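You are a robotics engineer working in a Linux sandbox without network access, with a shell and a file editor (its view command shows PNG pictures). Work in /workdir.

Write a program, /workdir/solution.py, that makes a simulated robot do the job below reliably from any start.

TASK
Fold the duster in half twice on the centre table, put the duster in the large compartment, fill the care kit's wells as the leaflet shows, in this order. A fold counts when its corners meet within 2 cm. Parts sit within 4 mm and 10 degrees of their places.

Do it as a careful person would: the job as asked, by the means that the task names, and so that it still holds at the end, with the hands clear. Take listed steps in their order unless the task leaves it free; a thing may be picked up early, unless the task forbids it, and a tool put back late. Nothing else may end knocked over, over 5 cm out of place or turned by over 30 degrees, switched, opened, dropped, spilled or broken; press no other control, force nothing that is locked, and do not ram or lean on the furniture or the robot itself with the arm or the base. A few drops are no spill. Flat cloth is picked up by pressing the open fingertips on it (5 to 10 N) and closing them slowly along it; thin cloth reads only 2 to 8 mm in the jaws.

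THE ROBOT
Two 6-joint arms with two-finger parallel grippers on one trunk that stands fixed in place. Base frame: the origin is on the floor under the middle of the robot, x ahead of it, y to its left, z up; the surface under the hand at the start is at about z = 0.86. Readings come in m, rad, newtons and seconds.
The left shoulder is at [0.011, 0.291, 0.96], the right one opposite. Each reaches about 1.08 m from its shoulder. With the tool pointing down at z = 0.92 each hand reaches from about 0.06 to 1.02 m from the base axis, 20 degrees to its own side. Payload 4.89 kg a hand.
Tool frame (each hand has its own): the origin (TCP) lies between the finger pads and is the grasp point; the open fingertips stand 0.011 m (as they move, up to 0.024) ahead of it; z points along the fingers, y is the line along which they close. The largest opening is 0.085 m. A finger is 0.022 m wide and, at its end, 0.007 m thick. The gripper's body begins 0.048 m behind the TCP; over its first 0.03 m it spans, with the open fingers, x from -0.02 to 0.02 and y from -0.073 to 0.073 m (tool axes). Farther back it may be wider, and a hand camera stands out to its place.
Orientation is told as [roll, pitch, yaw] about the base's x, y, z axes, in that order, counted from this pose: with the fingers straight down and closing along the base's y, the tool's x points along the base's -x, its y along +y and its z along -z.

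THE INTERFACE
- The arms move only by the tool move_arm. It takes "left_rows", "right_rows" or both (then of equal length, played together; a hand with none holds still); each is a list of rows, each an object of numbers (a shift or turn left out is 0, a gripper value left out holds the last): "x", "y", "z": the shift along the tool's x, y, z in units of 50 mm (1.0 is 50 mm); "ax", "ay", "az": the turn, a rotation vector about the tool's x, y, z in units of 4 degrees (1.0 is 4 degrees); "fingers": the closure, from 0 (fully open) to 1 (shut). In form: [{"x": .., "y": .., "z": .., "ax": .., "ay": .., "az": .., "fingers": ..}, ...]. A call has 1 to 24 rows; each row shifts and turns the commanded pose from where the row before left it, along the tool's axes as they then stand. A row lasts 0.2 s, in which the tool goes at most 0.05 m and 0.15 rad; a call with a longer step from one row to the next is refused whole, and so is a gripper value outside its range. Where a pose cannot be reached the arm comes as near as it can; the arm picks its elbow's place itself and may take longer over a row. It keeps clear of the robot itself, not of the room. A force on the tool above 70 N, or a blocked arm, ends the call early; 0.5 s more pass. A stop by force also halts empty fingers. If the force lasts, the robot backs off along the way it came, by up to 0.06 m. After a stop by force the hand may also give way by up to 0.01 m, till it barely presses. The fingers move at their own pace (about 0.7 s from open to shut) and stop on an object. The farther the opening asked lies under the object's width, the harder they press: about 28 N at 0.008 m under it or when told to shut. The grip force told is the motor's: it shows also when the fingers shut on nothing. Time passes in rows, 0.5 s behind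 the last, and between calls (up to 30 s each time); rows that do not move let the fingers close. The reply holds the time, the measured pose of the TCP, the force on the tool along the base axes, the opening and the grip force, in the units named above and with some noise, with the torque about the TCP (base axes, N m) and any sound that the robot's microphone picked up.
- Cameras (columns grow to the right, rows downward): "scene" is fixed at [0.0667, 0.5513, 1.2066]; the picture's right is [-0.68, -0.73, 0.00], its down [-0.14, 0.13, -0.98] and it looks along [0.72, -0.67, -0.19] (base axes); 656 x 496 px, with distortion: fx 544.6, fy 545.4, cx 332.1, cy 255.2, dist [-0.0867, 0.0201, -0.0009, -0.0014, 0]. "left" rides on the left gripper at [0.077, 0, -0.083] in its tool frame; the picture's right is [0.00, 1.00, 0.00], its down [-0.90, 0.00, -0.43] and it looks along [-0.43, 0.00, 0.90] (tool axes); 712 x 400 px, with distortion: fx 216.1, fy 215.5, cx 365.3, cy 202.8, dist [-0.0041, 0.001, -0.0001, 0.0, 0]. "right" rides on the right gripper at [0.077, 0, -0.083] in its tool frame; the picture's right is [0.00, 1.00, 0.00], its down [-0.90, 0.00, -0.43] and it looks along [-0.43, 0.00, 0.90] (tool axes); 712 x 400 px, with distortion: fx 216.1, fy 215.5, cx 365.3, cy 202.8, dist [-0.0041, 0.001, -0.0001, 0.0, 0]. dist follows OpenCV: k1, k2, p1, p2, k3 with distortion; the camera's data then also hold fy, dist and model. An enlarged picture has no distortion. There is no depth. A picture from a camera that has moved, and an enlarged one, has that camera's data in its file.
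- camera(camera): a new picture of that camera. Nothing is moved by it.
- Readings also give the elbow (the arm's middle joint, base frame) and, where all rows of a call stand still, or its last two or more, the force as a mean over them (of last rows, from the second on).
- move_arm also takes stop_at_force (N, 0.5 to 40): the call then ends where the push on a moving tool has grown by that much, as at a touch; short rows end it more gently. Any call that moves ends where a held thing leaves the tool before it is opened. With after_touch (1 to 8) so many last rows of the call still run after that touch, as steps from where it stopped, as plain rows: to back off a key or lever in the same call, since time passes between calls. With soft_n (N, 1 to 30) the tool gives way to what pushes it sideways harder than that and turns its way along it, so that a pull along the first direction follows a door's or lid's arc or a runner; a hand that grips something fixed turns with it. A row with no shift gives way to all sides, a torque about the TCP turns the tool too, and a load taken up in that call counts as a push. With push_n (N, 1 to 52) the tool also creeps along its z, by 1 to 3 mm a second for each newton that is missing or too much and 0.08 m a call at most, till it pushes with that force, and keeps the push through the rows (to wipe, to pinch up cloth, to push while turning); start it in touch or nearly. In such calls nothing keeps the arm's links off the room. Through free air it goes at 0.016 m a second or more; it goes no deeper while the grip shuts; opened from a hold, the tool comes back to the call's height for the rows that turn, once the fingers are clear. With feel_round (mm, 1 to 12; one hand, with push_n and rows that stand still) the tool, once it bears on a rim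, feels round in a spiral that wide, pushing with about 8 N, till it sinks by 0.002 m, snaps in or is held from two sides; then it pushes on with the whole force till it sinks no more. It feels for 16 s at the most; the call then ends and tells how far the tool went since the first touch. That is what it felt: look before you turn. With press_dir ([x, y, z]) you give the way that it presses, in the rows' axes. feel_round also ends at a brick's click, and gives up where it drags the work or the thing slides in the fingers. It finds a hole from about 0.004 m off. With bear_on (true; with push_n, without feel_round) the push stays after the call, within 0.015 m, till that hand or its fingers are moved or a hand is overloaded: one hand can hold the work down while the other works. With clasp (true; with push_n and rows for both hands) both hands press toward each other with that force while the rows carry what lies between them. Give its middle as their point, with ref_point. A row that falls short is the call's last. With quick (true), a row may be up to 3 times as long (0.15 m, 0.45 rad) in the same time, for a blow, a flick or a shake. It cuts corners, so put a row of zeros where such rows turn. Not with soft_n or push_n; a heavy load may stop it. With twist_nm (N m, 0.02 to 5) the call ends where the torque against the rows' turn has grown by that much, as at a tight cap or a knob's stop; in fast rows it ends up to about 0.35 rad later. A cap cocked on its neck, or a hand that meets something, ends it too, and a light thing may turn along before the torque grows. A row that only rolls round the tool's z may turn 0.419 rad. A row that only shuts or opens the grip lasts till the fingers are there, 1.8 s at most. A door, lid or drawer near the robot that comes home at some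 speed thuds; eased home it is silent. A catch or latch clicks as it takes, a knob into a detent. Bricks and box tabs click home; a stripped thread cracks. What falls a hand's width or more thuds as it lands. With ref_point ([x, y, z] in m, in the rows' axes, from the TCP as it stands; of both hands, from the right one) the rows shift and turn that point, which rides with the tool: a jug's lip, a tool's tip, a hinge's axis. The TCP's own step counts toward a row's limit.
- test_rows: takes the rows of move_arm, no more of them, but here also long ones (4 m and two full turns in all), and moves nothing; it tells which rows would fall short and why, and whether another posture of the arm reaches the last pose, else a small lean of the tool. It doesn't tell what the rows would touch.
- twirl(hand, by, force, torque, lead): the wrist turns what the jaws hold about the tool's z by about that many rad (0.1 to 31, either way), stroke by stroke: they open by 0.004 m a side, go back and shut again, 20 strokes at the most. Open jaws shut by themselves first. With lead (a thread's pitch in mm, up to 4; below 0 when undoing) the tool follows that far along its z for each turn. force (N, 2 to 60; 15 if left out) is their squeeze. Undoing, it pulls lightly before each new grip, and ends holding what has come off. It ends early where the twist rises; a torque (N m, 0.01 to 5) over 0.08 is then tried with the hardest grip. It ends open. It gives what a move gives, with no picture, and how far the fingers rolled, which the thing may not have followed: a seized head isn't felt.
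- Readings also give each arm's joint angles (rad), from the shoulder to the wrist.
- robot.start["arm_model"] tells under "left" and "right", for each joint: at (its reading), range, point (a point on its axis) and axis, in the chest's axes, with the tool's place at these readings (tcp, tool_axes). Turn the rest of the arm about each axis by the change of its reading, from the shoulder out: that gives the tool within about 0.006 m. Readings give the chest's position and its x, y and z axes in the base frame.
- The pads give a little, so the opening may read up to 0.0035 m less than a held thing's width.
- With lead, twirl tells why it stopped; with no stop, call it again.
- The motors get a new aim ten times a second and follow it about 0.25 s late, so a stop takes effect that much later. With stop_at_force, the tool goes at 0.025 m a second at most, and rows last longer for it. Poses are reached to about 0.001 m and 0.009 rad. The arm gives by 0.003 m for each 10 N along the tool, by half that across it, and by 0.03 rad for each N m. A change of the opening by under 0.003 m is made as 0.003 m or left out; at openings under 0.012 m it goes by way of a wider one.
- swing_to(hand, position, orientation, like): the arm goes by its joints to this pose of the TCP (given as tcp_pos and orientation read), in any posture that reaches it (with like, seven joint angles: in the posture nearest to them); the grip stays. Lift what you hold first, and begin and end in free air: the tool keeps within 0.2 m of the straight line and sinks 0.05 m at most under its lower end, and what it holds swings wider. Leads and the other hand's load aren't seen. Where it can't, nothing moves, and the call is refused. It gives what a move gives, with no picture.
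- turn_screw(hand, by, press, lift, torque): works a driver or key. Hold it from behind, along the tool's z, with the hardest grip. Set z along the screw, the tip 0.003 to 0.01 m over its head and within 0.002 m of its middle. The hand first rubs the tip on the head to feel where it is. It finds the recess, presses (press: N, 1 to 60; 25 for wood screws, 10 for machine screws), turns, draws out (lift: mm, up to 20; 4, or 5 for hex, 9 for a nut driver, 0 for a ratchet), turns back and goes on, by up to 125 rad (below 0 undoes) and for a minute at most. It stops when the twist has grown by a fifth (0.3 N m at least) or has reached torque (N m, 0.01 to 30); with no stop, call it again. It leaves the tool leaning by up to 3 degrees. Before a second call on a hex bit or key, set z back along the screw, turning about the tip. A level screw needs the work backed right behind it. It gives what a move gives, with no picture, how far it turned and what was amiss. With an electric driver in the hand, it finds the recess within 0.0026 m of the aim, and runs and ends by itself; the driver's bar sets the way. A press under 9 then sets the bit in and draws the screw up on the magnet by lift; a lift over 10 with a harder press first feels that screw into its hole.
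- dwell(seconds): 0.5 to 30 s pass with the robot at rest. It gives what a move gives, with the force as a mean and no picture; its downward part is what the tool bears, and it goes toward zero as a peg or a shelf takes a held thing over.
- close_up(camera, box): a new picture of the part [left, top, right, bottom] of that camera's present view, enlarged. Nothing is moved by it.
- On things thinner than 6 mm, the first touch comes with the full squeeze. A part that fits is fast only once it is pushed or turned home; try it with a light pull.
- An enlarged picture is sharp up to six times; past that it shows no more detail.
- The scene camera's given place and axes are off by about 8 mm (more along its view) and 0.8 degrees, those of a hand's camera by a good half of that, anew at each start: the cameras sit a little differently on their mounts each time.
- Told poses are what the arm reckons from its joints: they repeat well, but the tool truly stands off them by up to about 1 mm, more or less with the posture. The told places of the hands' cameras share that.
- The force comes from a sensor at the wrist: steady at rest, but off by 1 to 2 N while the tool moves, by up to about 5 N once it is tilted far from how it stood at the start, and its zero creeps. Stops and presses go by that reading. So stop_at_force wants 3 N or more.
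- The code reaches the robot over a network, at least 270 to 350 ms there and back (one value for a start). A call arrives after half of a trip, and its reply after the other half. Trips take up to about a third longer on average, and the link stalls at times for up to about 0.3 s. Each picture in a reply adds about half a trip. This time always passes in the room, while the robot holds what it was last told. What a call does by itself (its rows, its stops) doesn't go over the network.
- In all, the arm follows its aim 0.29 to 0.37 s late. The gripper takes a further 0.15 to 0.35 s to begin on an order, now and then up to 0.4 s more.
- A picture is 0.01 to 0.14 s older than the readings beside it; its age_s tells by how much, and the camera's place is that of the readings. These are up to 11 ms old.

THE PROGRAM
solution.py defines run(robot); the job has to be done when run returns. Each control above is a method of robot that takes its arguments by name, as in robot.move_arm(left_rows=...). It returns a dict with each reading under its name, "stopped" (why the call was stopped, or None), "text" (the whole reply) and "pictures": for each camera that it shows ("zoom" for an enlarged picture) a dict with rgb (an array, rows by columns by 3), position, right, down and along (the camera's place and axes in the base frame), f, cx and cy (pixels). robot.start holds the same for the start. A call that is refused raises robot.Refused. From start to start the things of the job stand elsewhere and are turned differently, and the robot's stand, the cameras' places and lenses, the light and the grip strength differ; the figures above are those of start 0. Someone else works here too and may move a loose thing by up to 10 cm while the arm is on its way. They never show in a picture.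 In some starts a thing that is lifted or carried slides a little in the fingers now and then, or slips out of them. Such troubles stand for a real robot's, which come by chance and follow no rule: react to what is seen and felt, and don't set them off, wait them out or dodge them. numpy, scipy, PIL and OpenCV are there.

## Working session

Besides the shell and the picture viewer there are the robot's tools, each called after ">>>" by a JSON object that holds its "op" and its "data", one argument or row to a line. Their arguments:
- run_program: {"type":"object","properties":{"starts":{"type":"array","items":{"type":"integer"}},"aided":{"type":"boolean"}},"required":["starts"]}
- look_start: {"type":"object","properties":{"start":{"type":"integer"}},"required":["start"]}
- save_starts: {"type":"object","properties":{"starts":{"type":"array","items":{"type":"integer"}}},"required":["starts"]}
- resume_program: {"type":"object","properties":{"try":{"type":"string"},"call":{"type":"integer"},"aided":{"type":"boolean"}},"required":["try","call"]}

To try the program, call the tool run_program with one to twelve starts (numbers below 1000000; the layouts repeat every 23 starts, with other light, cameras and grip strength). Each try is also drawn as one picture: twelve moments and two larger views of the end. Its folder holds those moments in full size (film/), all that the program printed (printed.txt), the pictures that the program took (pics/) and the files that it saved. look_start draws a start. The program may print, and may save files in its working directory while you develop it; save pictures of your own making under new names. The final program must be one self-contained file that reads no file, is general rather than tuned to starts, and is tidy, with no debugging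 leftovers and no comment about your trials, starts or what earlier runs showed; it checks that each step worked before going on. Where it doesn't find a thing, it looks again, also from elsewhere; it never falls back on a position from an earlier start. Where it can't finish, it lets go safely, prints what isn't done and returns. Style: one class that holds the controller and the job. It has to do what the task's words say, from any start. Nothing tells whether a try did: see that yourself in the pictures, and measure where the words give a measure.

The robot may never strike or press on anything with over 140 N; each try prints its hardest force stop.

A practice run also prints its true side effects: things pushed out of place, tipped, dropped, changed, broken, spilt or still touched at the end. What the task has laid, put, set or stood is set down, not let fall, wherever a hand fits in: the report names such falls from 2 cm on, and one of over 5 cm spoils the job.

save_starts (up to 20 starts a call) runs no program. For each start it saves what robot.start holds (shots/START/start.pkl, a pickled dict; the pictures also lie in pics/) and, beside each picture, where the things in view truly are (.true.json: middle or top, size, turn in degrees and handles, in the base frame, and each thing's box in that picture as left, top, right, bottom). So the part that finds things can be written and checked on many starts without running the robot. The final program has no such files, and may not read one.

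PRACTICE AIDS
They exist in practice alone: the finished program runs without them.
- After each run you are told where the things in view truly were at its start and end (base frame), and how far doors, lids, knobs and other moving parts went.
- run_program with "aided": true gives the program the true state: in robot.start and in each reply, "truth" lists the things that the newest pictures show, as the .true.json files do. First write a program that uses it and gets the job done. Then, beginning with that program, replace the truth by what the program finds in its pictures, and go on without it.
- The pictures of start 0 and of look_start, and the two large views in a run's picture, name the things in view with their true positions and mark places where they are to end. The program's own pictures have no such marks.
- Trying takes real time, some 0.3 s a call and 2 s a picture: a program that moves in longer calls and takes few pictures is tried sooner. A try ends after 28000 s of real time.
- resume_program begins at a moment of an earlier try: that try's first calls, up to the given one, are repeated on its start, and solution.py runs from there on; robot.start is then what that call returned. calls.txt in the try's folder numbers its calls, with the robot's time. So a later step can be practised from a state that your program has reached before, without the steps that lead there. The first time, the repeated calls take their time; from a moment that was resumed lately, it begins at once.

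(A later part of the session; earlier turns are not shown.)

```bash
cd /workdir; cat src/20_motion.py
```

```text
class CareKitJob:
    """The controller and the job."""

    def __init__(self, robot):
        self.robot = robot
        self.state = dict(robot.start)
        self.aim = {hand: self.pose(hand) for hand in HANDS}
        self.mount = {hand: np.zeros(6) for hand in HANDS}
        self.fixtures = {"table": [(vec(1.0, 0.0, TABLE - 0.5), np.eye(3), vec(0.6, 2.0, 0.5))]}
        self.white = {hand: None for hand in HANDS}
        self.case = None
        self.bench = None
        self.board = None
        self.zone = None
        self.lining = 0.0
        self.seated = set()
        self.grip = None
        self.parts = {}
        self.load = {hand: None for hand in HANDS}

    # ---- readings and plain motion ----

    def call(self, control, **arguments):
        reply = getattr(self.robot, control)(**arguments)
        self.state.update(reply)
        return reply

    def pose(self, hand):
        axes = Rotation.from_euler("xyz", self.state[hand + "_orientation"]).as_matrix() @ TOOL_DOWN
        return vec(*self.state[hand + "_tcp_pos"]), axes

    def width(self, hand):
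        return self.state[hand + "_grip_width"]

    def play(self, paths, opening=None, **options):
        """Runs paths of equal length (hand: positions, axes); returns why they stopped, if they did."""
        rows = {}
        for hand, (points, axes) in paths.items():
            before = np.concatenate([[self.aim[hand][1]], axes[:-1]])
            steps = np.diff(points, axis=0, prepend=[self.aim[hand][0]])
            shifts = np.einsum("nij,ni->nj", before, steps) / 0.05
            turns = Rotation.from_matrix(before.transpose(0, 2, 1) @ axes).as_rotvec(degrees=True) / 4
            rows[hand] = [dict(zip(("x", "y", "z", "ax", "ay", "az"), map(float, row)))
                          for row in np.hstack([shifts, turns])]
            if opening is not None:
                for row, value in zip(rows[hand], np.broadcast_to(opening, len(points))):
                    row["fingers"] = float(np.clip(1 - value / FULL_OPENING, 0, 1))
        stop = None
        for first in range(0, len(points), 24):
            reply = self.call("move_arm", **{hand + "_rows": rows[hand][first:first + 24] for hand in rows}, **options)
            stop = reply["stopped"] or ("out of reach" if "out of reach" in reply["text"] else None)
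            if stop:
                break
        for hand, (points, axes) in paths.items():
            measured = self.pose(hand)
            strayed = np.linalg.norm(measured[0] - points[-1]) > 0.0025 or np.abs(measured[1] - axes[-1]).max() > 0.03
            self.aim[hand] = measured if stop or strayed else (points[-1], axes[-1])
        return stop

    def trace(self, ways, step=0.045, swing=0.13):
        """Row poses from the present aims through waypoints (each hand: pose), clear of the wrist's end stops."""
        now = {hand: self.aim[hand] for hand in ways[0]}
        pieces = {hand: [] for hand in now}
        for way in ways:
            ends, count = {}, 1
            for hand, (point, axes) in way.items():
                both = np.array([now[hand][0], point]), np.array([now[hand][1], axes])
                roll = self.skeleton(hand, *both)["roll"]
                ends[hand] = both[0], both[1][:, :, 2], roll
                angle = max(Rotation.from_matrix(both[1][0].T @ axes).magnitude(), abs(roll[1] - roll[0]))
                count = max(count, int(np.ceil(max(np.linalg.norm(point - both[0][0]) / step, angle / swing) - 1e-6)))
            while True:
                share = np.linspace(0, 1, count + 1)[:, None]
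                piece = {hand: self.rolled(hand, *(e[0] + share * (e[1] - e[0]) for e in ends[hand])) for hand in way}
                fastest = max(Rotation.from_matrix(axes[:-1].transpose(0, 2, 1) @ axes[1:]).magnitude().max()
                              for _, axes in piece.values())
                if fastest < 0.147 or count > 200:
                    break
                count += 1
            for hand, (points, axes) in piece.items():
                arm = self.skeleton(hand, points, axes)
                points = points - np.maximum(arm["stretch"] - STRETCH - 0.004, 0)[:, None] * unit(arm["root"] - SHOULDER[hand])
                pieces[hand].append((points[1:], axes[1:]))
            now = way
        return {hand: tuple(np.concatenate(column) for column in zip(*pieces[hand])) for hand in pieces}

    def move(self, ways, step=0.045, opening=None, **options):
        return self.play(self.trace(ways, step), opening, **options)

    def shift(self, hands, by, **options):
        return self.move([{hand: (self.aim[hand][0] + by, self.aim[hand][1]) for hand in hands}], **options)

    def stay(self, hands, rows, opening=None, **options):
        return self.play({hand: tuple(np.repeat([a], rows, 0) for a in self.aim[hand]) for hand in hands},
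                         opening, **options)

    # ---- arm model and clearances ----

    @staticmethod
    def skeleton(hand, points, axes):
        """The arm's joints, its stretch and the wrist's roll for arrays of tool poses."""
        pointing = axes[..., 2]
        wrist = points - WRIST_TO_TCP * pointing
        out = wrist - SHOULDER[hand]
        aside = np.arcsin(WRIST_ASIDE / np.maximum(np.hypot(out[:, 0], out[:, 1]), 0.2))
        azimuth = np.arctan2(out[:, 1], out[:, 0]) - SIDE[hand] * aside
        ahead = np.stack([np.cos(azimuth), np.sin(azimuth), 0 * azimuth], -1)
        across = np.cross(UP, ahead)
        link = unit(np.cross(pointing, across))
        knuckle = wrist - WRIST_LINK * link
        root = knuckle - SIDE[hand] * WRIST_ASIDE * across
        span = root - SHOULDER[hand]
        stretch = np.linalg.norm(span, axis=-1)
        along = (stretch ** 2 + UPPER_ARM ** 2 - FOREARM ** 2) / (2 * stretch)
        rise = np.sqrt(np.maximum(UPPER_ARM ** 2 - along ** 2, 0))
        elbow = SHOULDER[hand] + along[:, None] * unit(span) + rise[:, None] * np.cross(unit(span), across)
        side = np.cross(pointing, link)
        roll = np.arctan2(-np.sum(axes[..., 0] * side, -1), -np.sum(axes[..., 0] * link, -1))
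        return {"wrist": wrist, "link": link, "side": side, "knuckle": knuckle, "root": root, "elbow": elbow,
                "aside": knuckle - root, "stretch": stretch, "roll": roll, "skew": np.abs(np.sum(pointing * across, -1))}

    def rolled(self, hand, points, pointing, roll):
        """Tool poses from positions, pointing directions and the wrist's roll."""
        pointing = unit(pointing)
        arm = self.skeleton(hand, points, np.stack([pointing] * 3, -1))
        x = -np.cos(roll) * arm["link"] - np.sin(roll) * arm["side"]
        return points, np.stack([x, np.cross(pointing, x), pointing], -1)

    def reachable(self, hand, points, axes, stretch=STRETCH):
        arm = self.skeleton(hand, points, axes)
        return ((arm["stretch"] < stretch) & (arm["stretch"] > 0.2) & (np.abs(arm["roll"]) < 2.95)
                & (arm["skew"] < 0.9) & (arm["link"][:, 2] > -0.9))

    @staticmethod
    def finger_balls(opening):
        """Balls (x, y, z, radius in the tool frame) that outline the two fingers' ends."""
        half, tip = opening / 2, tip_ahead(opening)
        outline = [(0.0, 0.0), (0.007, 0.0), (0.0125, 0.007), (0.0125, 0.022), (0.0125, 0.036), (0.0, 0.012), (0.0, 0.025)]
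        return np.array([(x, s * (half + y), tip - back, 0.0)
                         for s in (-1, 1) for y, back in outline for x in (-0.011, 0.0, 0.011)])

    @staticmethod
    def hand_balls(opening):
        """Balls that outline the linkage, the gripper's body and the camera."""
        half, tip = opening / 2, tip_ahead(opening)
        bend = 0.05 + 0.08 * opening
        links = [(x, s * y, z, 0.011) for s in (-1, 1) for x in (-0.008, 0.008) for y, z in (
            (half + 0.004, tip - 0.046), (half + 0.022, tip - 0.051), ((half + 0.022 + bend) / 2, tip - 0.07),
            (bend + 0.002, tip - 0.09))]
        body = [(0, -0.012, -0.066, 0.02), (0, 0.012, -0.066, 0.02), (0, -0.024, -0.087, 0.02), (0, 0.024, -0.087, 0.02),
                (-0.04, 0, -0.096, 0.021), (0.081, -0.008, -0.099, 0.022), (0.081, 0.008, -0.099, 0.022),
                (0.055, 0, -0.113, 0.012)]
        return np.array(links + body + [(0, 0, z, 0.043) for z in np.arange(-0.118, -0.28, -0.035)])

    def balls(self, hand, points, axes, opening, fingers=True, loaded=True):
        """Centres (pose, ball, 3) and radii of the balls that cover hand, load and arm."""
        local = [self.hand_balls(opening)]
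        if fingers:
            local.append(self.finger_balls(opening))
            if loaded and self.load[hand] is not None:
                local.append(self.load[hand])
        local = np.vstack(local)
        arm = self.skeleton(hand, points, axes)
        bones = [(arm["wrist"], arm["knuckle"], (-0.2, 0.35, 0.7, 1.0), 0.046),
                 (arm["knuckle"], arm["root"], (0.33, 0.66, 1.0, 1.2), 0.046),
                 (arm["root"], arm["elbow"], np.arange(0.12, 0.9, 0.12), 0.046),
                 (arm["elbow"], arm["elbow"] + arm["aside"], (0.0, 0.5, 1.1), 0.07),
                 (arm["elbow"] + arm["aside"], SHOULDER[hand] + arm["aside"], (0.2, 0.4, 0.6), 0.065)]
        joints = np.stack([a + share * (b - a) for a, b, shares, _ in bones for share in shares], 1)
        centres = np.concatenate([points[:, None] + local[:, :3] @ axes.transpose(0, 2, 1), joints], 1)
        return centres, np.concatenate([local[:, 3], [radius for *_, shares, radius in bones for _ in shares]])

    def distance(self, points, skip=()):
        """Signed distance of points from the known fixtures and parts."""
        nearest = np.full(points.shape[:-1], np.inf)
        for name, (solid, *hollows) in self.fixtures.items():
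            if name not in skip:
                gaps = [box_distance(points, solid)] + [-box_distance(points, hollow) for hollow in hollows]
                nearest = np.minimum(nearest, np.max(gaps, 0))
        for name, part in self.parts.items():
            if name not in skip:
                nearest = np.minimum(nearest, self.part_distance(name, part, points))
        return nearest

    def part_distance(self, name, part, points):
        along = (points - part["foot"]) @ part["axis"]
        radial = np.sqrt(np.maximum(np.sum((points - part["foot"]) ** 2, -1) - along ** 2, 0))
        nearest = np.inf
        for radius, low, high, _ in PARTS[name]["shape"]:
            a, b = radial - radius, np.maximum(low - along, along - high)
            nearest = np.minimum(nearest, np.hypot(np.maximum(a, 0), np.maximum(b, 0)) + np.minimum(np.maximum(a, b), 0))
        return nearest

    def clearance(self, hand, points, axes, opening, skip=(), loaded=True):
        centres, radii = self.balls(hand, points, axes, opening, loaded=loaded)
        return (self.distance(centres, skip) - radii).min(-1)

    def arms_apart(self, right, left, opening=0.04):
        """The gap between the two arms for pairs of poses."""
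        (a, ra), (b, rb) = (self.balls(hand, *poses, opening, fingers=False) for hand, poses in zip(HANDS, (right, left)))
        squares = np.sum(a * a, -1)[:, :, None] + np.sum(b * b, -1)[:, None] - 2 * a @ b.transpose(0, 2, 1)
        return (np.sqrt(np.maximum(squares, 0)) - ra[:, None] - rb).min((1, 2))

    def apart_from_other(self, hand, points, axes):
        poses = {other: tuple(a[None] for a in self.aim[other]) for other in HANDS}
        poses[hand] = points, axes
        return self.arms_apart(poses["right"], poses["left"], FULL_OPENING)

    # ---- planned motion ----

    @staticmethod
    def leanings(axes, most=1.0):
        """The given tool axes leant in all directions, least lean first, and the angles of lean."""
        vectors = np.array([np.zeros(3)] + [angle * heading(direction) for angle in np.arange(0.1, most + 0.01, 0.1)
                                            for direction in np.arange(12) * np.pi / 6])
        return turn(vectors) @ axes, np.linalg.norm(vectors, axis=1)

    def within_reach(self, hand, point, axes):
        """The pose at a point with the least lean from the given axes that the arm reaches."""
        leant, _ = self.leanings(axes)
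        good = self.reachable(hand, np.broadcast_to(point, (len(leant), 3)), leant, STRETCH - 0.004)
        return point, leant[np.argmax(good)]

    def travel(self, goals, opening=None, skip=(), margin=0.012, step=0.045):
        """Takes one or both hands to poses on the lowest way that is clear of everything."""
        size = {hand: max(self.width(hand), opening or 0.0) for hand in goals}
        best = None
        for height, back in [(0, 0)] + list(itertools.product((*np.arange(0.93, 1.05, 0.015), 1.08, 1.13, 1.19), (0.0, 0.1))):
            def over(hand, pose):
                home = unit(at_height(SHOULDER[hand] - pose[0], 0))
                return self.within_reach(hand, at_height(pose[0] + back * home, max(pose[0][2], height)), pose[1])
            ways = [{hand: over(hand, poses[hand]) for hand in goals} for poses in (self.aim, goals)] if height else []
            fine = self.trace(ways + [goals], 0.012, 0.06)
            score = np.inf
            for hand, path in fine.items():
                gaps = self.clearance(hand, *path, size[hand], skip)
                travelled = np.cumsum(np.linalg.norm(np.diff(path[0], axis=0, prepend=path[0][:1]), axis=1))
                wanted = np.minimum(gaps[0] + 0.1 * travelled, gaps[-1] + 0.1 * (travelled[-1] - travelled)) - 0.002
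                score = min(score, (gaps - np.minimum(wanted, margin)).min())
                if not self.reachable(hand, *path, STRETCH + 0.006).all():
                    score = min(score, -0.05)
            apart = (self.arms_apart(fine["right"], fine["left"]) if len(goals) == 2
                     else self.apart_from_other(hand, *fine[hand]))
            score = min(score, apart.min() - min(0.01, apart[0], apart[-1]))
            if best is None or score > best[0]:
                best = score, ways
            if score >= 0:
                break
        if best[0] < 0.004 - margin:
            raise Trouble("no clear way for the arm")
        stop = self.move(best[1] + [goals], step, opening)
        if stop:
            raise Trouble("the arm was stopped: " + stop)

    def rest_pose(self, hand):
        return vec(0.45, -SIDE[hand] * 0.36, 1.17), TOOL_DOWN

    def rest(self, *hands):
        away = {hand: self.rest_pose(hand) for hand in hands
                if np.linalg.norm(self.aim[hand][0] - self.rest_pose(hand)[0]) > 0.02}
        if away:
            self.travel(away)
```

```bash
cd /workdir; cat src/50_duster.py
```

```text
    # ---- seeing the duster ----

    def find_work_area(self):
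        """Finds the bare table to the left of the board: from the table's edge, and up to the green tape dispenser."""
        near, far, _, left = self.board
        view = self.look("left", placed(self.bench, vec(near + 0.08, left + 0.25, TABLE)), 0.5, vec(0.26, 0.42, 0))
        cells = grid((near - 0.14, far + 0.1, left + 0.03, left + 0.7), 0.002, TABLE)
        pixels = project(view, placed(self.bench, cells))
        rise = np.median(np.diff(sample(view["tones"][..., 1], pixels[:70, :200]), axis=0), 1)
        edge = cells[np.argmax(rise) + 1, 0, 0] if rise.max() > 0.03 else near
        green = ndimage.binary_opening(sample(likeness(view, "green"), pixels) > 0.5, iterations=4) & (cells[..., 1] > left + 0.25)
        x, y, _ = cells[green].min(0) if green.any() else cells[-1, -1]
        self.fixtures["dispenser"] = [box_on(self.bench, (x - 0.005, x + 0.5, y - 0.005, y + 0.5), TABLE, TABLE + 0.21)]
        self.fixtures["beside the dispenser"] = [box_on(self.bench, (edge, x + 0.5, y + 0.15, y + 0.5), TABLE, TABLE + 0.3)]
        self.zone = edge, far + 0.09, left, min(y, left + 0.5)

    def adjust_left_camera(self):
        """Finds, with the case's wells, how the left hand's camera is mounted."""
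        views = [self.look("left", self.plate_middle(), distance, vec(0.11, 0.07, 0), turn(yaw * UP) @ TOOL_DOWN)
                 for yaw, distance in ((-1.9, 0.27), (-0.6, 0.33), (0.9, 0.27))]
        values, fit = self.fit_case(views, self.case, np.zeros(6), (0.008, 0.003, 0.001, 0.001), play=0.001)
        log("left mount", fit, values[3:] * 1000, (values[:3] - self.case) * 1000)
        if fit > 0.5:
            self.mount["left"] = values[3:]
        self.balance(self.developed(self.picture("left")))

    def duster_in(self, view, area, height=TABLE + 0.002):
        """The duster's outline within an area of the board's frame: its border, its corners and its size."""
        cells = placed(self.bench, grid(area, 0.001, height))
        pixels = project(view, cells)
        shown = sample(self.unhidden(view), pixels) > 0.99
        if height < BOARD + 0.005:
            shown &= ~inside(in_frame(self.case, cells), CASE_AREA, 0.02)
        colours = sample(view["colours"], pixels)
        mask = cloth_mask(colours @ np.float32([1, -1.35, 0.35]), shown) if shown.mean() > 0.1 else None
        if mask is None or mask.sum() < 1500:
            return None
        border = cells[0, 0] + 0.001 * border_of(mask) @ turn(self.bench[2] * UP).T
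        shade = np.log(cv2.GaussianBlur(colours[..., 1], (0, 0), 1.5) + 0.1)
        ripple = np.abs(shade - cv2.GaussianBlur(shade * mask, (0, 0), 8) / (cv2.GaussianBlur(1.0 * mask, (0, 0), 8) + 1e-6))
        core, hidden = ndimage.binary_erosion(mask, iterations=5), ~ndimage.binary_erosion(shown, iterations=3)
        corners = corners_of(border)
        for corner in corners:
            apart = np.linalg.norm(cells - corner["point"], axis=-1)
            corner["ripple"] = np.percentile(np.append(ripple[core & (apart < 0.045)], 0), 95)
            corner["mark"] = corner["square"] * np.exp(-(corner["ripple"] / 0.12) ** 2) * (apart[hidden].min() > 0.006)
        return {"border": border, "corners": corners, "area": mask.sum() * 1e-6, "middle": cells[mask].mean(0),
                "mask": mask, "colours": colours, "cells": cells}

    def see_duster(self):
        """Looks at the work area from above, with the right hand out of the way."""
        near, far, right, left = self.zone
        for aside in (0.0, -0.15, 0.15):
            area = near + 0.002, far, right - 0.04 + min(aside, 0), left + max(aside, 0)
            middle = placed(self.bench, vec((near + far) / 2 - 0.02, (right + left) / 2 + aside, TABLE))
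            self.travel({"right": self.rest_pose("right")} | {"left": self.viewpoint("left", middle, 0.48, alone=True)}, FULL_OPENING)
            self.call("dwell", seconds=0.5)
            duster = self.duster_in(self.close_up("left", middle + vec(0.21, 0.27, 0) * CORNERS), area)
            if duster:
                return duster
        raise Trouble("the duster was not found")

    @staticmethod
    def edge_holds(duster):
        """Pairs of places to pinch on one hem, at a corner and as far from it as the hem can be followed; best first."""
        border, holds = duster["border"], []
        for corner, way in itertools.product(duster["corners"], (-1, 1)):
            count, end = straight_run(border, corner["index"], way), None
            for other in duster["corners"]:
                steps = way * (other["index"] - corner["index"]) % len(border)
                apart = np.linalg.norm(other["point"] - corner["point"])
                if other["mark"] > 0.3 and 0.9 * DUSTER < 0.001 * steps < 1.1 * DUSTER and 0.75 * DUSTER < apart < 1.06 * DUSTER:
                    count, end = steps, other
            if count > 115 and corner["mark"] > 0.1:
                hem = stretch_of(border, corner["index"], corner["index"] + way * count)
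                inward = way * np.cross(UP, unit(hem[-1] - hem[0]))
                first = corner["point"] + BESIDE * corner["sides"][way] + WITHIN * corner["sides"][-way]
                last = (end["point"] + BESIDE * end["sides"][-way] + WITHIN * end["sides"][way] if end
                        else hem[-28] + WITHIN * inward)
                worth = 0.001 * count * (corner["mark"] + (end["mark"] if end else 0.0)) ** 0.5
                holds.append({"points": np.array([first, last]), "inward": inward, "worth": worth,
                              "ends": ((corner, -way), (end, way)) if end else None})
        return sorted(holds, key=lambda hold: -hold["worth"])

    @staticmethod
    def tip_holds(duster):
        """Pairs of places to pinch: at a tip of the outline, and beside another tip that lies far from it.

        Held askew like this, the duster's free corners do not come to lie on each other.
        """
        border, holds = duster["border"], []
        for (tip, other), way in itertools.product(itertools.permutations(duster["corners"], 2), (-1, 1)):
            index = other["index"] + 60 * way
            middle, along, wavy = line_through(stretch_of(border, index - 15, index + 15))
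            points = np.array([tip["point"] + 0.022 * tip["inward"], middle + 0.008 * np.cross(UP, along)])
            span = min(np.linalg.norm(tip["point"] - other["point"]), 0.25, np.linalg.norm(points[1] - points[0]) + 0.08)
            holds.append({"points": points, "inward": None, "ends": None,
                          "worth": 0.15 * span * (1 + 0.4 * tip["mark"] + 0.2 * other["mark"] - min(100 * wavy, 0.3))})
        return holds

    # ---- handling the duster ----

    def leant_options(self, hand, tip, camera_side, opening):
        """Poses that put the fingers' lowest point at a tip and are in reach and clear, and the cost of their lean."""
        axes, lean = self.leanings(tool_axes(-UP, np.cross(camera_side, UP)), 0.8)
        points = tip - tip_ahead(opening) * axes[..., 2]
        points[:, 2] = tip[2] - (axes[:, 2] @ self.finger_balls(opening)[:, :3].T).min(1)
        good = self.reachable(hand, points, axes)
        if good.any():
            centres, radii = self.balls(hand, points[good], axes[good], opening, fingers=False)
            good[good] = (self.distance(centres) - radii).min(-1) > 0.01
        return points[good], axes[good], (lean ** 2 + 60 * opening * axes[:, 2, 1] ** 2)[good]

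    def both(self, tips, facing, opening=0.0, before=None):
        """The least leant poses for the hands at two tips, with the cameras facing along their line, and the cost.

        Poses that point like those before are preferred.
        """
        line = unit(at_height(tips[1] - tips[0], 0))
        right, left = (self.leant_options(hand, tip, way * line, opening) for hand, tip, way in zip(HANDS, tips, facing))
        cost = np.add.outer(*[lean + (np.sum((axes[..., 2] - before[hand][1][:, 2]) ** 2, -1) if before else 0)
                              for hand, (_, axes, lean) in zip(HANDS, (right, left))])
        order = np.argsort(cost, axis=None)
        for chunk in filter(len, (order[:8], order[8:100], order[100:600])):
            a, b = np.unravel_index(chunk, cost.shape)
            apart = self.arms_apart((right[0][a], right[1][a]), (left[0][b], left[1][b]), opening) > 0.014
            if apart.any():
                a, b = a[np.argmax(apart)], b[np.argmax(apart)]
                return {"right": (right[0][a], right[1][a]), "left": (left[0][b], left[1][b])}, cost[a, b]
        return None, np.inf

    def course_cost(self, stations, facing, opening, limit):
        """The cost of pinching at the first pair of tips and going through the others without a wrist unwinding."""
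        total, before = 0.0, None
        for index, tips in enumerate(stations):
            poses, cost = self.both(tips, facing, 0.0 if index else opening)
            total += cost * (1 if index else 3)
            if total >= limit:
                return np.inf
            rolls = vec(*[self.skeleton(hand, poses[hand][0][None], poses[hand][1][None])["roll"][0] for hand in HANDS])
            if index and np.abs(rolls - before).max() > np.pi:
                return np.inf
            before = rolls
        return total

    def best_course(self, hold, courses, opening):
        """Shares a hold's points out to the hands, and picks one of the courses for them and the cameras' facing."""
        best = {"cost": np.inf}
        for points in (hold["points"], hold["points"][::-1]):
            for course in courses(points):
                for facing in ((1, -1), (-1, -1), (1, 1), (-1, 1)):
                    cost = course["cost"] + self.course_cost([points, *course["stations"]], facing, opening, best["cost"] - course["cost"])
                    if cost < best["cost"]:
                        best = {**course, "cost": cost, "points": points, "facing": facing, "opening": opening}
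        return best if best["cost"] < np.inf else None

    def lead(self, plan, stations, step=0.03, spread=0.0):
        """Takes both hands through pairs of tips; their line turns without shrinking. Tells whether the cloth slipped."""
        ways, now = [self.aim], self.tips()
        for tips in stations:
            first, last = now[1] - now[0], tips[1] - tips[0]
            angle = np.arctan2(np.cross(first, last)[2], first @ last)
            count = int(max(abs(angle) / 0.25, np.linalg.norm(tips - now, axis=1).max() / 0.12)) + 1
            for share in np.arange(1, count + 1) / count:
                line = (1 - share) * turn(share * angle * UP) @ first + share * turn((share - 1) * angle * UP) @ last
                middle = (1 - share) * now.mean(0) + share * tips.mean(0)
                poses = self.both(middle + np.outer([-0.5, 0.5], line), plan["facing"], spread, ways[-1])[0]
                if poses is None and share == 1:
                    raise Trouble("the duster is out of the hands' reach")
                ways += [poses] if poses else []
            now = tips
        stop = self.move(ways[1:], step)
        if stop and "left the tool" not in stop:
            raise Trouble("the arms were stopped: " + stop)
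        return bool(stop)

    def tips(self):
        return np.array([point + tip_ahead(0) * axes[:, 2] for point, axes in map(self.pose, HANDS)])

    def pinching(self):
        return np.array([self.width(hand) > 0.0013 for hand in HANDS])

    def hover_over(self, plan, height):
        poses, _ = self.both(plan["points"] + height * UP, plan["facing"], plan["opening"])
        if poses is None:
            raise Trouble("the duster is out of the hands' reach")
        self.travel(poses, plan["opening"])

    def pinch(self, plan):
        """Presses the open fingertips on the cloth, closes them slowly and lifts a little; tells which hands hold it."""
        self.lead(plan, [plan["points"] + 0.007 * UP], 0.02, spread=plan["opening"])
        self.stay(HANDS, 5, push_n=7)
        self.note("pressed")
        self.stay(HANDS, 7, np.linspace(plan["opening"], 0, 8)[1:], push_n=7)
        self.note("shut")
        self.shift(HANDS, 0.03 * UP, step=0.01)
        self.note("lifted")
        return self.pinching()

    def release(self, opening=0.03, rise=0.07):
        self.stay(HANDS, 4, np.linspace(0.012, opening, 4))
        self.note("opened")
        self.move([{hand: self.within_reach(hand, point + rise * UP, axes) for hand, (point, axes) in self.aim.items()}], 0.02)

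    def tauten(self):
        """Draws the left hand away from the right till the cloth between them is straight; returns their distance."""
        tips = self.tips()
        line, span = unit(tips[1] - tips[0]), np.linalg.norm(tips[1] - tips[0])
        if span < 0.36 and self.shift(["left"], (0.365 - span) * line, step=0.004, stop_at_force=3):
            self.note("taut")
            return np.linalg.norm(np.diff(self.tips(), axis=0)) - 0.012
        return max(span, 0.365)

    def spreading_stations(self, span, reach):
        """The fingertips' way to drag out a duster that hangs from them, ending so far from the table's edge."""
        near, _, right, left = self.zone
        y = right + np.clip((left - right - span) / 2, 0.045, 0.065)
        return [placed(self.bench, np.array([(near + s, y, TABLE + h), (near + s, min(y + span, left - 0.05), TABLE + h)]))
                for s, h in ((-0.04, 0.37), (reach - 0.22, 0.22), (reach - 0.06, 0.09), (reach, 0.025), (reach - 0.03, 0.025), (reach - 0.05, 0.04))]

    def spread(self, holds):
        """Lifts the duster by the first of the holds that the hands can take, and drags it out over the table."""
        def courses(points):
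            return [{"stations": self.spreading_stations(np.linalg.norm(points[1] - points[0]), 0.3)[0:3:2], "cost": 0.0}]

        options = []
        for hold in holds:
            if options and hold["worth"] < max(option[0] for option in options):
                break
            plan = self.best_course(hold, courses, PINCH_OPENING)
            if plan:
                options.append((hold["worth"] / (1 + 0.25 * plan["cost"]), hold, plan))
        if not options:
            raise Trouble("the duster lies out of the hands' reach")
        _, hold, plan = max(options, key=lambda option: option[0])
        log("SPREAD", "tips" if hold["inward"] is None else "edge", bool(hold["ends"]), hold["worth"], plan["cost"], plan["facing"], self.cloth_err(plan["points"]))
        self.hover_over(plan, 0.08)
        held = self.pinch(plan)
        if not held.any():
            return self.release()
        span = np.linalg.norm(plan["points"][1] - plan["points"][0])
        stations = self.spreading_stations(span, 0.32)
        self.lead(plan, stations[:1], 0.035)
        self.note("hang")
        if hold["inward"] is None and self.pinching().all():
            stations = self.spreading_stations(self.tauten(), 0.28)
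        end = next((tips for tips in stations[3:] if self.both(tips, plan["facing"])[0]), stations[2])
        if self.lead(plan, [*stations[:3], end], 0.025):
            self.lead(plan, [stations[2], end], 0.025)
        self.note("laid")
        self.release()

    def folding_courses(self, hold, points):
        """Ways to lay the hanging duster down, in all directions, each as near to the right arm as there is room."""
        near, _, right, _ = self.zone
        span, held = np.linalg.norm(points[1] - points[0]), unit(points[1] - points[0])
        for angle, side in itertools.product(np.radians([90, 70, 110, 45, 135, 20, 160, 0]), (1, -1)):
            line = heading(angle)
            away = side * np.cross(line, UP)
            floor = np.array([s * away + t * (span / 2 + BESIDE + 0.015) * line for s in (-0.205, 0.02) for t in (-1, 1)])
            end = vec(near + 0.005, right + 0.015, TABLE) - floor.min(0)
            path = [placed(self.bench, end + s * away + h * UP + np.outer([-0.5, 0.5], span * line)) for s, h in FOLD_PATH]
            away = away @ turn(self.bench[2] * UP).T
            cost = 0.1 * (1 - held @ unit(path[0][1] - path[0][0]))
            if hold["inward"] is not None:
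                middles = path[-1].mean(0) - np.outer([WITHIN, DUSTER / 2 - 0.025], away) - 0.01 * UP
                cost += 0.15 * (side * hold["inward"] @ np.cross(held, UP) < 0)
                cost += 3 * min(self.both(middles[::way], (-1, 1), PINCH_OPENING)[1] for way in (1, -1))
            yield {"stations": [path[0], path[-1]], "path": path, "away": away, "cost": cost}

    def convey(self, plan, layers):
        """Pinches the duster, lifts it till it hangs and lays it down along the plan's path; tells whether both hands kept it."""
        self.hover_over(plan, 0.05)
        if not self.pinch(plan).all():
            self.lead(plan, [plan["points"] + 0.012 * UP], 0.01)
            self.release()
            return False
        path = plan["path"]
        slipped = self.lead(plan, [at_height(plan["points"].T, [path[0][0, 2]] * 2).T, path[0]], 0.025)
        self.note("hang")
        slipped = slipped or self.lead(plan, path[1:], 0.015)
        self.note("down")
        if slipped:
            self.let_down()
            return False
        self.release()
        return True

    def let_down(self):
        """Lowers whatever the hands still hold onto the work area, lets go of it and lifts the hands."""
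        self.aim = {hand: self.pose(hand) for hand in HANDS}
        near, far, right, left = self.zone
        if any(0.0013 < self.width(hand) < 0.02 for hand in HANDS):
            tips = in_frame(self.bench, self.tips())
            room = vec(near + 0.1, right + 0.06, TABLE + 0.03)
            by = np.maximum(room - tips.min(0), vec(0, 0, -1)) @ turn(self.bench[2] * UP).T
            for offset in (at_height(by, 0), by[2] * UP):
                self.move([{hand: self.within_reach(hand, point + offset, axes) for hand, (point, axes) in self.aim.items()}], 0.02)
        self.release()

    def fold(self, hold, layers):
        """Lifts the duster by the ends of its middle line and lays it down doubled; returns the way its crease faces."""
        plan = self.best_course(hold, lambda points: self.folding_courses(hold, points), PINCH_OPENING + 0.007 * (layers - 1))
        if plan is None:
            return None
        log("FOLD", layers, plan["cost"], plan["facing"], "away", plan["away"], "line", unit(plan["points"][1] - plan["points"][0]), self.crease_err(plan["points"]))
        return plan["away"] if self.convey(plan, layers) else None

    @staticmethod
    def first_crease(duster, hem):
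        """The hold half way along the two sides that start at a hem's corners; None if they do not lie straight."""
        border, points, worth = duster["border"], [], hem["worth"]
        for corner, way in hem["ends"]:
            side = stretch_of(border, corner["index"], corner["index"] + 200 * way)
            count = np.argmax(np.linalg.norm(side - corner["point"], axis=1) > DUSTER / 2)
            if count < 100:
                return None
            points.append(side[count])
            worth *= np.exp(-(line_through(side[5:count + 20])[2] / 0.003) ** 2)
        line = points[1] - points[0]
        worth *= (1 + 0.3 * hem["inward"][0]) * (0.93 < np.linalg.norm(line) / DUSTER < 1.05)
        return {"points": points + np.outer([BESIDE, -BESIDE], unit(line)), "inward": hem["inward"], "worth": worth}

    def second_crease(self, duster, away):
        """The hold on the line that mirrors the doubled duster's open corners onto each other."""
        middle, along, across, length, width = self.rectangle(duster)
        across = across * np.sign(across @ away)
        ends = middle - width / 2 * across + np.outer([-0.5, 0.5], length * along)
        for corner in duster["corners"]:
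            near = np.linalg.norm(ends - corner["point"], axis=1) < 0.025
            ends[near & (corner["square"] > 0.2)] = at_height(corner["point"], TABLE)
        along = unit(ends[1] - ends[0])
        border = duster["border"] - ends.mean(0)
        across = np.cross(UP, along) * np.sign(np.cross(UP, along) @ across)
        depths = border[np.abs(border @ along) < 0.015] @ across
        return {"points": ends.mean(0) + 0.003 * UP + np.outer([depths.min() + 0.024, depths.max() - BESIDE], across), "inward": None}

    @staticmethod
    def rectangle(duster):
        """The smallest rectangle round the duster: its middle, the ways along and across it, its length and its width."""
        (x, y), sizes, angle = cv2.minAreaRect(np.float32(1000 * duster["border"][:, :2]))
        along = heading(np.radians(angle + 90 * (sizes[1] > sizes[0])))
        return vec(x / 1000, y / 1000, TABLE), along, np.cross(UP, along), max(sizes) / 1000, min(sizes) / 1000

    def side_hold(self, duster, outward, within):
        """The hold at the ends of that side of the folded duster which faces most nearly in a direction."""
        middle, along, across, length, width = self.rectangle(duster)
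        out, depth, span = max([(way * along, length, width) for way in (-1, 1)] + [(way * across, width, length) for way in (-1, 1)],
                               key=lambda side: side[0] @ outward)
        points = middle + (depth / 2 - within) * out + np.outer([-1, 1], np.cross(UP, out)) * (span / 2 - BESIDE)
        return {"points": points, "inward": -out}

    def stowing_courses(self, hold, points):
        """Ways to drag the folded duster over a wall into the compartment."""
        span, held = np.linalg.norm(points[1] - points[0]), unit(points[1] - points[0])
        near, far, right, left = COMPARTMENT_AREA
        for angle, side, aside in itertools.product(np.radians([90, 0, 180]), (1, -1), (0.0, 0.012)):
            line = heading(angle)
            away = side * np.cross(line, UP)
            middle = vec((near + far) / 2 - aside * abs(line[0]), (right + left) / 2 + aside * abs(line[1]), CASE_FLOOR)
            path = [placed(self.case, middle + (s + 0.07) * away + h * UP + np.outer([-0.5, 0.5], span * line)) for s, h in STOW_PATH]
            yield {"stations": [path[0], path[-1]], "path": path, "away": away,
                   "cost": 10 * aside + 0.5 * (away[1] > 0.5) + 0.3 * (away[0] < -0.5) + 0.15 * (side * hold["inward"] @ np.cross(held, UP) > 0)}

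    def stow(self, duster, crease):
        hold = self.side_hold(duster, crease, 0.02)
        plan = self.best_course(hold, lambda points: self.stowing_courses(hold, points), 0.052)
        if plan is None:
            raise Trouble("the hands cannot take the duster to the compartment")
        log("STOW", plan["cost"], plan["facing"], "away", plan["away"], self.cloth_err(plan["points"]))
        return self.convey(plan, 4)

    def clear_work_area(self):
        """Stands the parts that are on the duster's side of the board somewhere else."""
        for name in PARTS:
            for _ in range(4):
                if name in self.parts and in_frame(self.bench, self.middle(name))[1] > self.board[3] - 0.065:
                    self.move_part(name, False)

    def fold_duster(self):
        folds, crease = 0, None
        for _ in range(14):
            try:
                duster = self.see_duster()
                middle, along, _, length, width = self.rectangle(duster)
                self.note("SEEN %d %.2f %.3f %.3f" % (folds, duster["area"] / DUSTER ** 2, length, width))
                if folds == 2:
                    if length < 0.175:
                        return duster, crease
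                    folds = 0
                if folds == 1 and width < 0.17 and length > 0.27:
                    crease = self.fold(self.second_crease(duster, crease), 2)
                    folds = 0 if crease is None else 2
                    continue
                holds = self.edge_holds(duster) if duster["area"] > 0.33 * DUSTER ** 2 else []
                creases = [self.first_crease(duster, hold) for hold in holds if hold["ends"]]
                best = max(filter(None, creases), key=lambda hold: hold["worth"], default={"worth": 0.0})
                log("creases", [round(c["worth"], 2) for c in creases if c])
                folds = 0
                if best["worth"] > 0.25 and duster["area"] > 0.72 * DUSTER ** 2:
                    crease = self.fold(best, 1)
                    folds = 0 if crease is None else 1
                else:
                    self.spread(sorted(holds + self.tip_holds(duster), key=lambda hold: -hold["worth"]))
            except Trouble as trouble:
                log("TROUBLE", trouble)
                self.let_down()
                folds = 0
        raise Trouble("the duster could not be folded")
```

```bash
cd /workdir; cat src/dbg.py; cat ed.py; cat fs.py; cat fd.py; cat cv.py
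```

```text
import pickle, time, sys
_log = open('log.txt', 'w');_job=[];_dump=open('views.pkl','wb');LIMIT=[900]
def log(*a):
    _log.write('%4.0f '%(_job[0].state['time_s'] if _job else 0)+' '.join(str(np.round(x, 3 if np.abs(x).max()<1.5 else 1).tolist()) if isinstance(x, (np.ndarray, np.floating, float)) else str(x).replace('\n',' ')[:150] for x in a) + '\n'); _log.flush()
def thing(s, name):
    for t in s.state.get('truth', []):
        if t['name'] == name: s.__dict__.setdefault('_seen', {})[name] = t
    return s.__dict__.get('_seen', {}).get(name)
TN=dict(zip(PARTS,['fret oil bottle','polish bottle','guitar slide','dusting brush','lube stick','bridge pin tube','wax pot','pick tin']))
def _err(s,name,part):
    t=[t for t in s.state.get('truth', []) if t['name']==TN[name]]
    if not t:return 'err ?'
    return 'err %s tilt %s/%.0f'%(np.round((part['foot']+part['axis']*s.length(name)/2-t[0]['centre'])*1000,1).tolist(),t[0]['tilt'],np.degrees(np.arccos(np.clip(part['axis'][2],-1,1))))
CareKitJob.err=_err
_init=CareKitJob.__init__
def _i(s,r):_init(s,r);_job.append(s)
CareKitJob.__init__=_i
_call=CareKitJob.call
def _c(s,control,**k):
    if s.state['time_s']-s.robot.start['time_s']>LIMIT[0]:raise RuntimeError('time limit')
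    r=_call(s,control,**k)
    if 'out of reach' in r['text'] or (r['stopped'] and 'stop_at_force' not in k):
        log('STOP',r['stopped'],[l[:140] for l in r['text'].split('\n') if 'reach' in l][:1],[(round(float(a['stretch'][0]),3),round(float(a['roll'][0]),2)) for a in (s.skeleton(h,*(x[None] for x in s.pose(h))) for h in HANDS)])
    return r
CareKitJob.call=_c
_view=CareKitJob.view_of;_n=[0]
def _v(s,hand,picture):
    v=_view(s,hand,picture);f=sys._getframe(2);by=[]
    while f and len(by)<3:by.append(f.f_code.co_name);f=f.f_back
    d={k:v[k] for k in('hand','told','focal','centre','dist','tool','opening')};d['png']=cv2.imencode('.png',np.ascontiguousarray(v['rgb']),[cv2.IMWRITE_PNG_COMPRESSION,1])[1]
    pickle.dump(dict(view=d,by=by,t=s.state['time_s'],truth=s.state.get('truth'),job={k:x for k,x in s.__dict__.items() if k not in('robot','state','_seen') and not callable(x)},state={k:x for k,x in s.state.items() if k not in('pictures','truth','text')}),_dump);_dump.flush()
    return v
CareKitJob.view_of=_v

def _note(s,tag):
    d=thing(s,'duster');o=vec(s.bench[0]+s.zone[0],s.bench[1]+s.zone[2],TABLE)
    f=lambda P:' '.join('(%d,%d,%d)'%tuple(np.round((vec(*p)-o)*1000)) for p in P)
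    log(tag,d['lies_open'],f(d['own_corners']),'| tips',f(s.tips()),'w',vec(s.width('right'),s.width('left'))*1000+1e-3,'F',np.round([s.state[h+'_contact_force'] for h in HANDS]).astype(int).tolist() if tag in('pressed','taut','down') else '')
CareKitJob.note=_note
def _cerr(s,pts):
    C=np.array(thing(s,'duster')['own_corners'])[:,:2];D=np.linalg.norm(pts[:,None,:2]-C,axis=-1)
    return ' '.join('c%d:%d'%(d.argmin(),d.min()*1000) for d in D)+' span %d'%(np.linalg.norm(pts[1]-pts[0])*1000)
CareKitJob.cloth_err=_cerr

def _crerr(s,pts):
    C=np.array(thing(s,'duster')['own_corners'])[:,:2];n=np.cross(UP,unit(pts[1]-pts[0]))[:2]
    return 'side '+str(np.round((C-pts[0,:2])@n*1000).astype(int).tolist())+' span %d'%(np.linalg.norm(pts[1]-pts[0])*1000)
CareKitJob.crease_err=_crerr
def guarded(f):
    def run(robot):
        import traceback
        try:f(robot)
        except Exception:_log.write(traceback.format_exc()[-700:]);_log.flush()
    return run
def sub(f,a,b,n=1):
    f='/workdir/src/'+f+'.py';s=open(f).read();assert a in s,(f,a[:70]);open(f,'w').write(s.replace(a,b,n))
def method(f,name,new):
    """replace a whole method"""
    import re
    f='/workdir/src/'+f+'.py';s=open(f).read();m=re.search(r'(    @staticmethod\n)?    def '+name+r'\(.*?(?=\n    (def |@static|# ----)|\Z)',s,re.S);assert m,name
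    open(f,'w').write(s[:m.start()]+new.strip('\n')+'\n'+s[m.end():] if new.strip() else s[:m.start()]+s[m.end()+1:])
# fold statistics from logs
import sys,re,glob,numpy as np
for f in sorted(glob.glob('runs/%s_start*/log.txt'%sys.argv[1]),key=lambda f:int(re.search(r'start(\d+)',f)[1])):
    o=[];pend=None;w=''
    for l in open(f):
        t=l.split()
        if len(t)<2:continue
        C=np.array([list(map(int,m)) for m in re.findall(r'\((-?\d+),(-?\d+),(-?\d+)\)',l)][:4])
        def gaps(k):
            D=np.linalg.norm(C[:,None]-C,axis=-1)
            if k=='1':return '%d/%d'%min(((D[0,1],D[2,3]),(D[0,3],D[1,2])),key=max)
            return '%d'%D.max()
        if t[1]=='SPREAD':o.append('s' if t[2]=='tips' else 'S' if t[3]=='True' else 'e')
        elif t[1]=='FOLD':pend=t[2];o.append('\n   F%s@%s %s'%(pend,t[0],l[l.index('side')+5:l.index('span')].replace(' ','')))
        elif t[1]=='STOW':pend='2';o.append('\n   STOW')
        elif t[1]=='lifted' and pend:o.append('w'+re.search(r'w (\[.*?\])',l)[1].replace(' ',''))
        elif t[1] in('hang','down') and pend:o.append(t[1][0]+':'+gaps(pend))
        elif t[1]=='SEEN' and pend:o.append('=> '+gaps(pend)+' (%s %s %s)'%tuple(t[3:6]));pend=None
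        elif t[1] in('STOWED','END'):o.append(t[1]+' '+gaps('2'))
        elif t[1]=='TROUBLE':o.append('!'+' '.join(t[2:])[:40])
        elif t[1]=='STOP':o.append('~' if 'left the' in l else '^')
    print(f.split('/')[1],' '.join(o))
# fold details in the frame of the hands' line: per corner (across, along, z) relative to the tips
import sys,re,glob,numpy as np
want=sys.argv[2]
for f in sorted(glob.glob('runs/%s_start*/log.txt'%sys.argv[1]),key=lambda f:int(re.search(r'start(\d+)',f)[1])):
    on=False
    for l in open(f):
        t=l.split()
        if len(t)<2:continue
        if t[1]=='FOLD':on=t[2]==want;rows=[];head=f.split('/')[1][4:]+' t'+t[0]
        if t[1] in('SPREAD','STOW'):on=False
        if on and t[1] in('pressed','shut','hang','down'):
            P=np.array([list(map(int,m)) for m in re.findall(r'\((-?\d+),(-?\d+),(-?\d+)\)',l)]);C,T=P[:4],P[4:]
            e=(T[1]-T[0])[:2];L=np.linalg.norm(e);e=e/L;n=np.array([e[1],-e[0]])
            R=np.c_[(C[:,:2]-T[0,:2])@n,(C[:,:2]-T[0,:2])@e,C[:,2]-(T[:,2].mean() if t[1]=='hang' else 0)]
            if t[1]=='pressed':order=np.lexsort((R[:,0],R[:,1]>L/2))
            R[R[:,1]>L/2,1]-=L
            rows.append('   %-7s'%t[1]+' '.join('(%4d,%3d,%4d)'%tuple(r) for r in R[order])+' tz %s w%s'%(T[:,2],re.search(r'w (\[.*?\])',l)[1]))
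            if t[1]=='down':print(head);print('\n'.join(rows))
# montage of the duster's plan views: cv.py run starts...
from rp import *
import os
ims=[];N=int(os.environ.get('N',6));K=int(os.environ.get('SKIP',0))
for s in sys.argv[2:]:
    row=[]
    for r in [r for r in recs(f'{sys.argv[1]}_start{s}') if r['by'][0]=='see_duster'][K:K+N]:
        j,v=load(r);near,far,right,left=j.zone
        d=j.duster_in(v,(near+.002,far,right-.04,left))
        if d is None:continue
        H=sorted((j.edge_holds(d) if d['area']>.33*DUSTER**2 else [])+j.tip_holds(d),key=lambda h:-h['worth'])
        t=tr(r,'duster');im=paint(j,d,t and t['own_corners'],H[0] if H else None)[:400,:470].copy()
        row.append(text(im,'%s t%d %.2f'%(s,r['t'],d['area']/DUSTER**2)))
    ims+=row+[np.zeros((9,9,3),np.uint8)]*(N-len(row))
mont('a',ims,N,float(os.environ.get('SC',0.62)))
```

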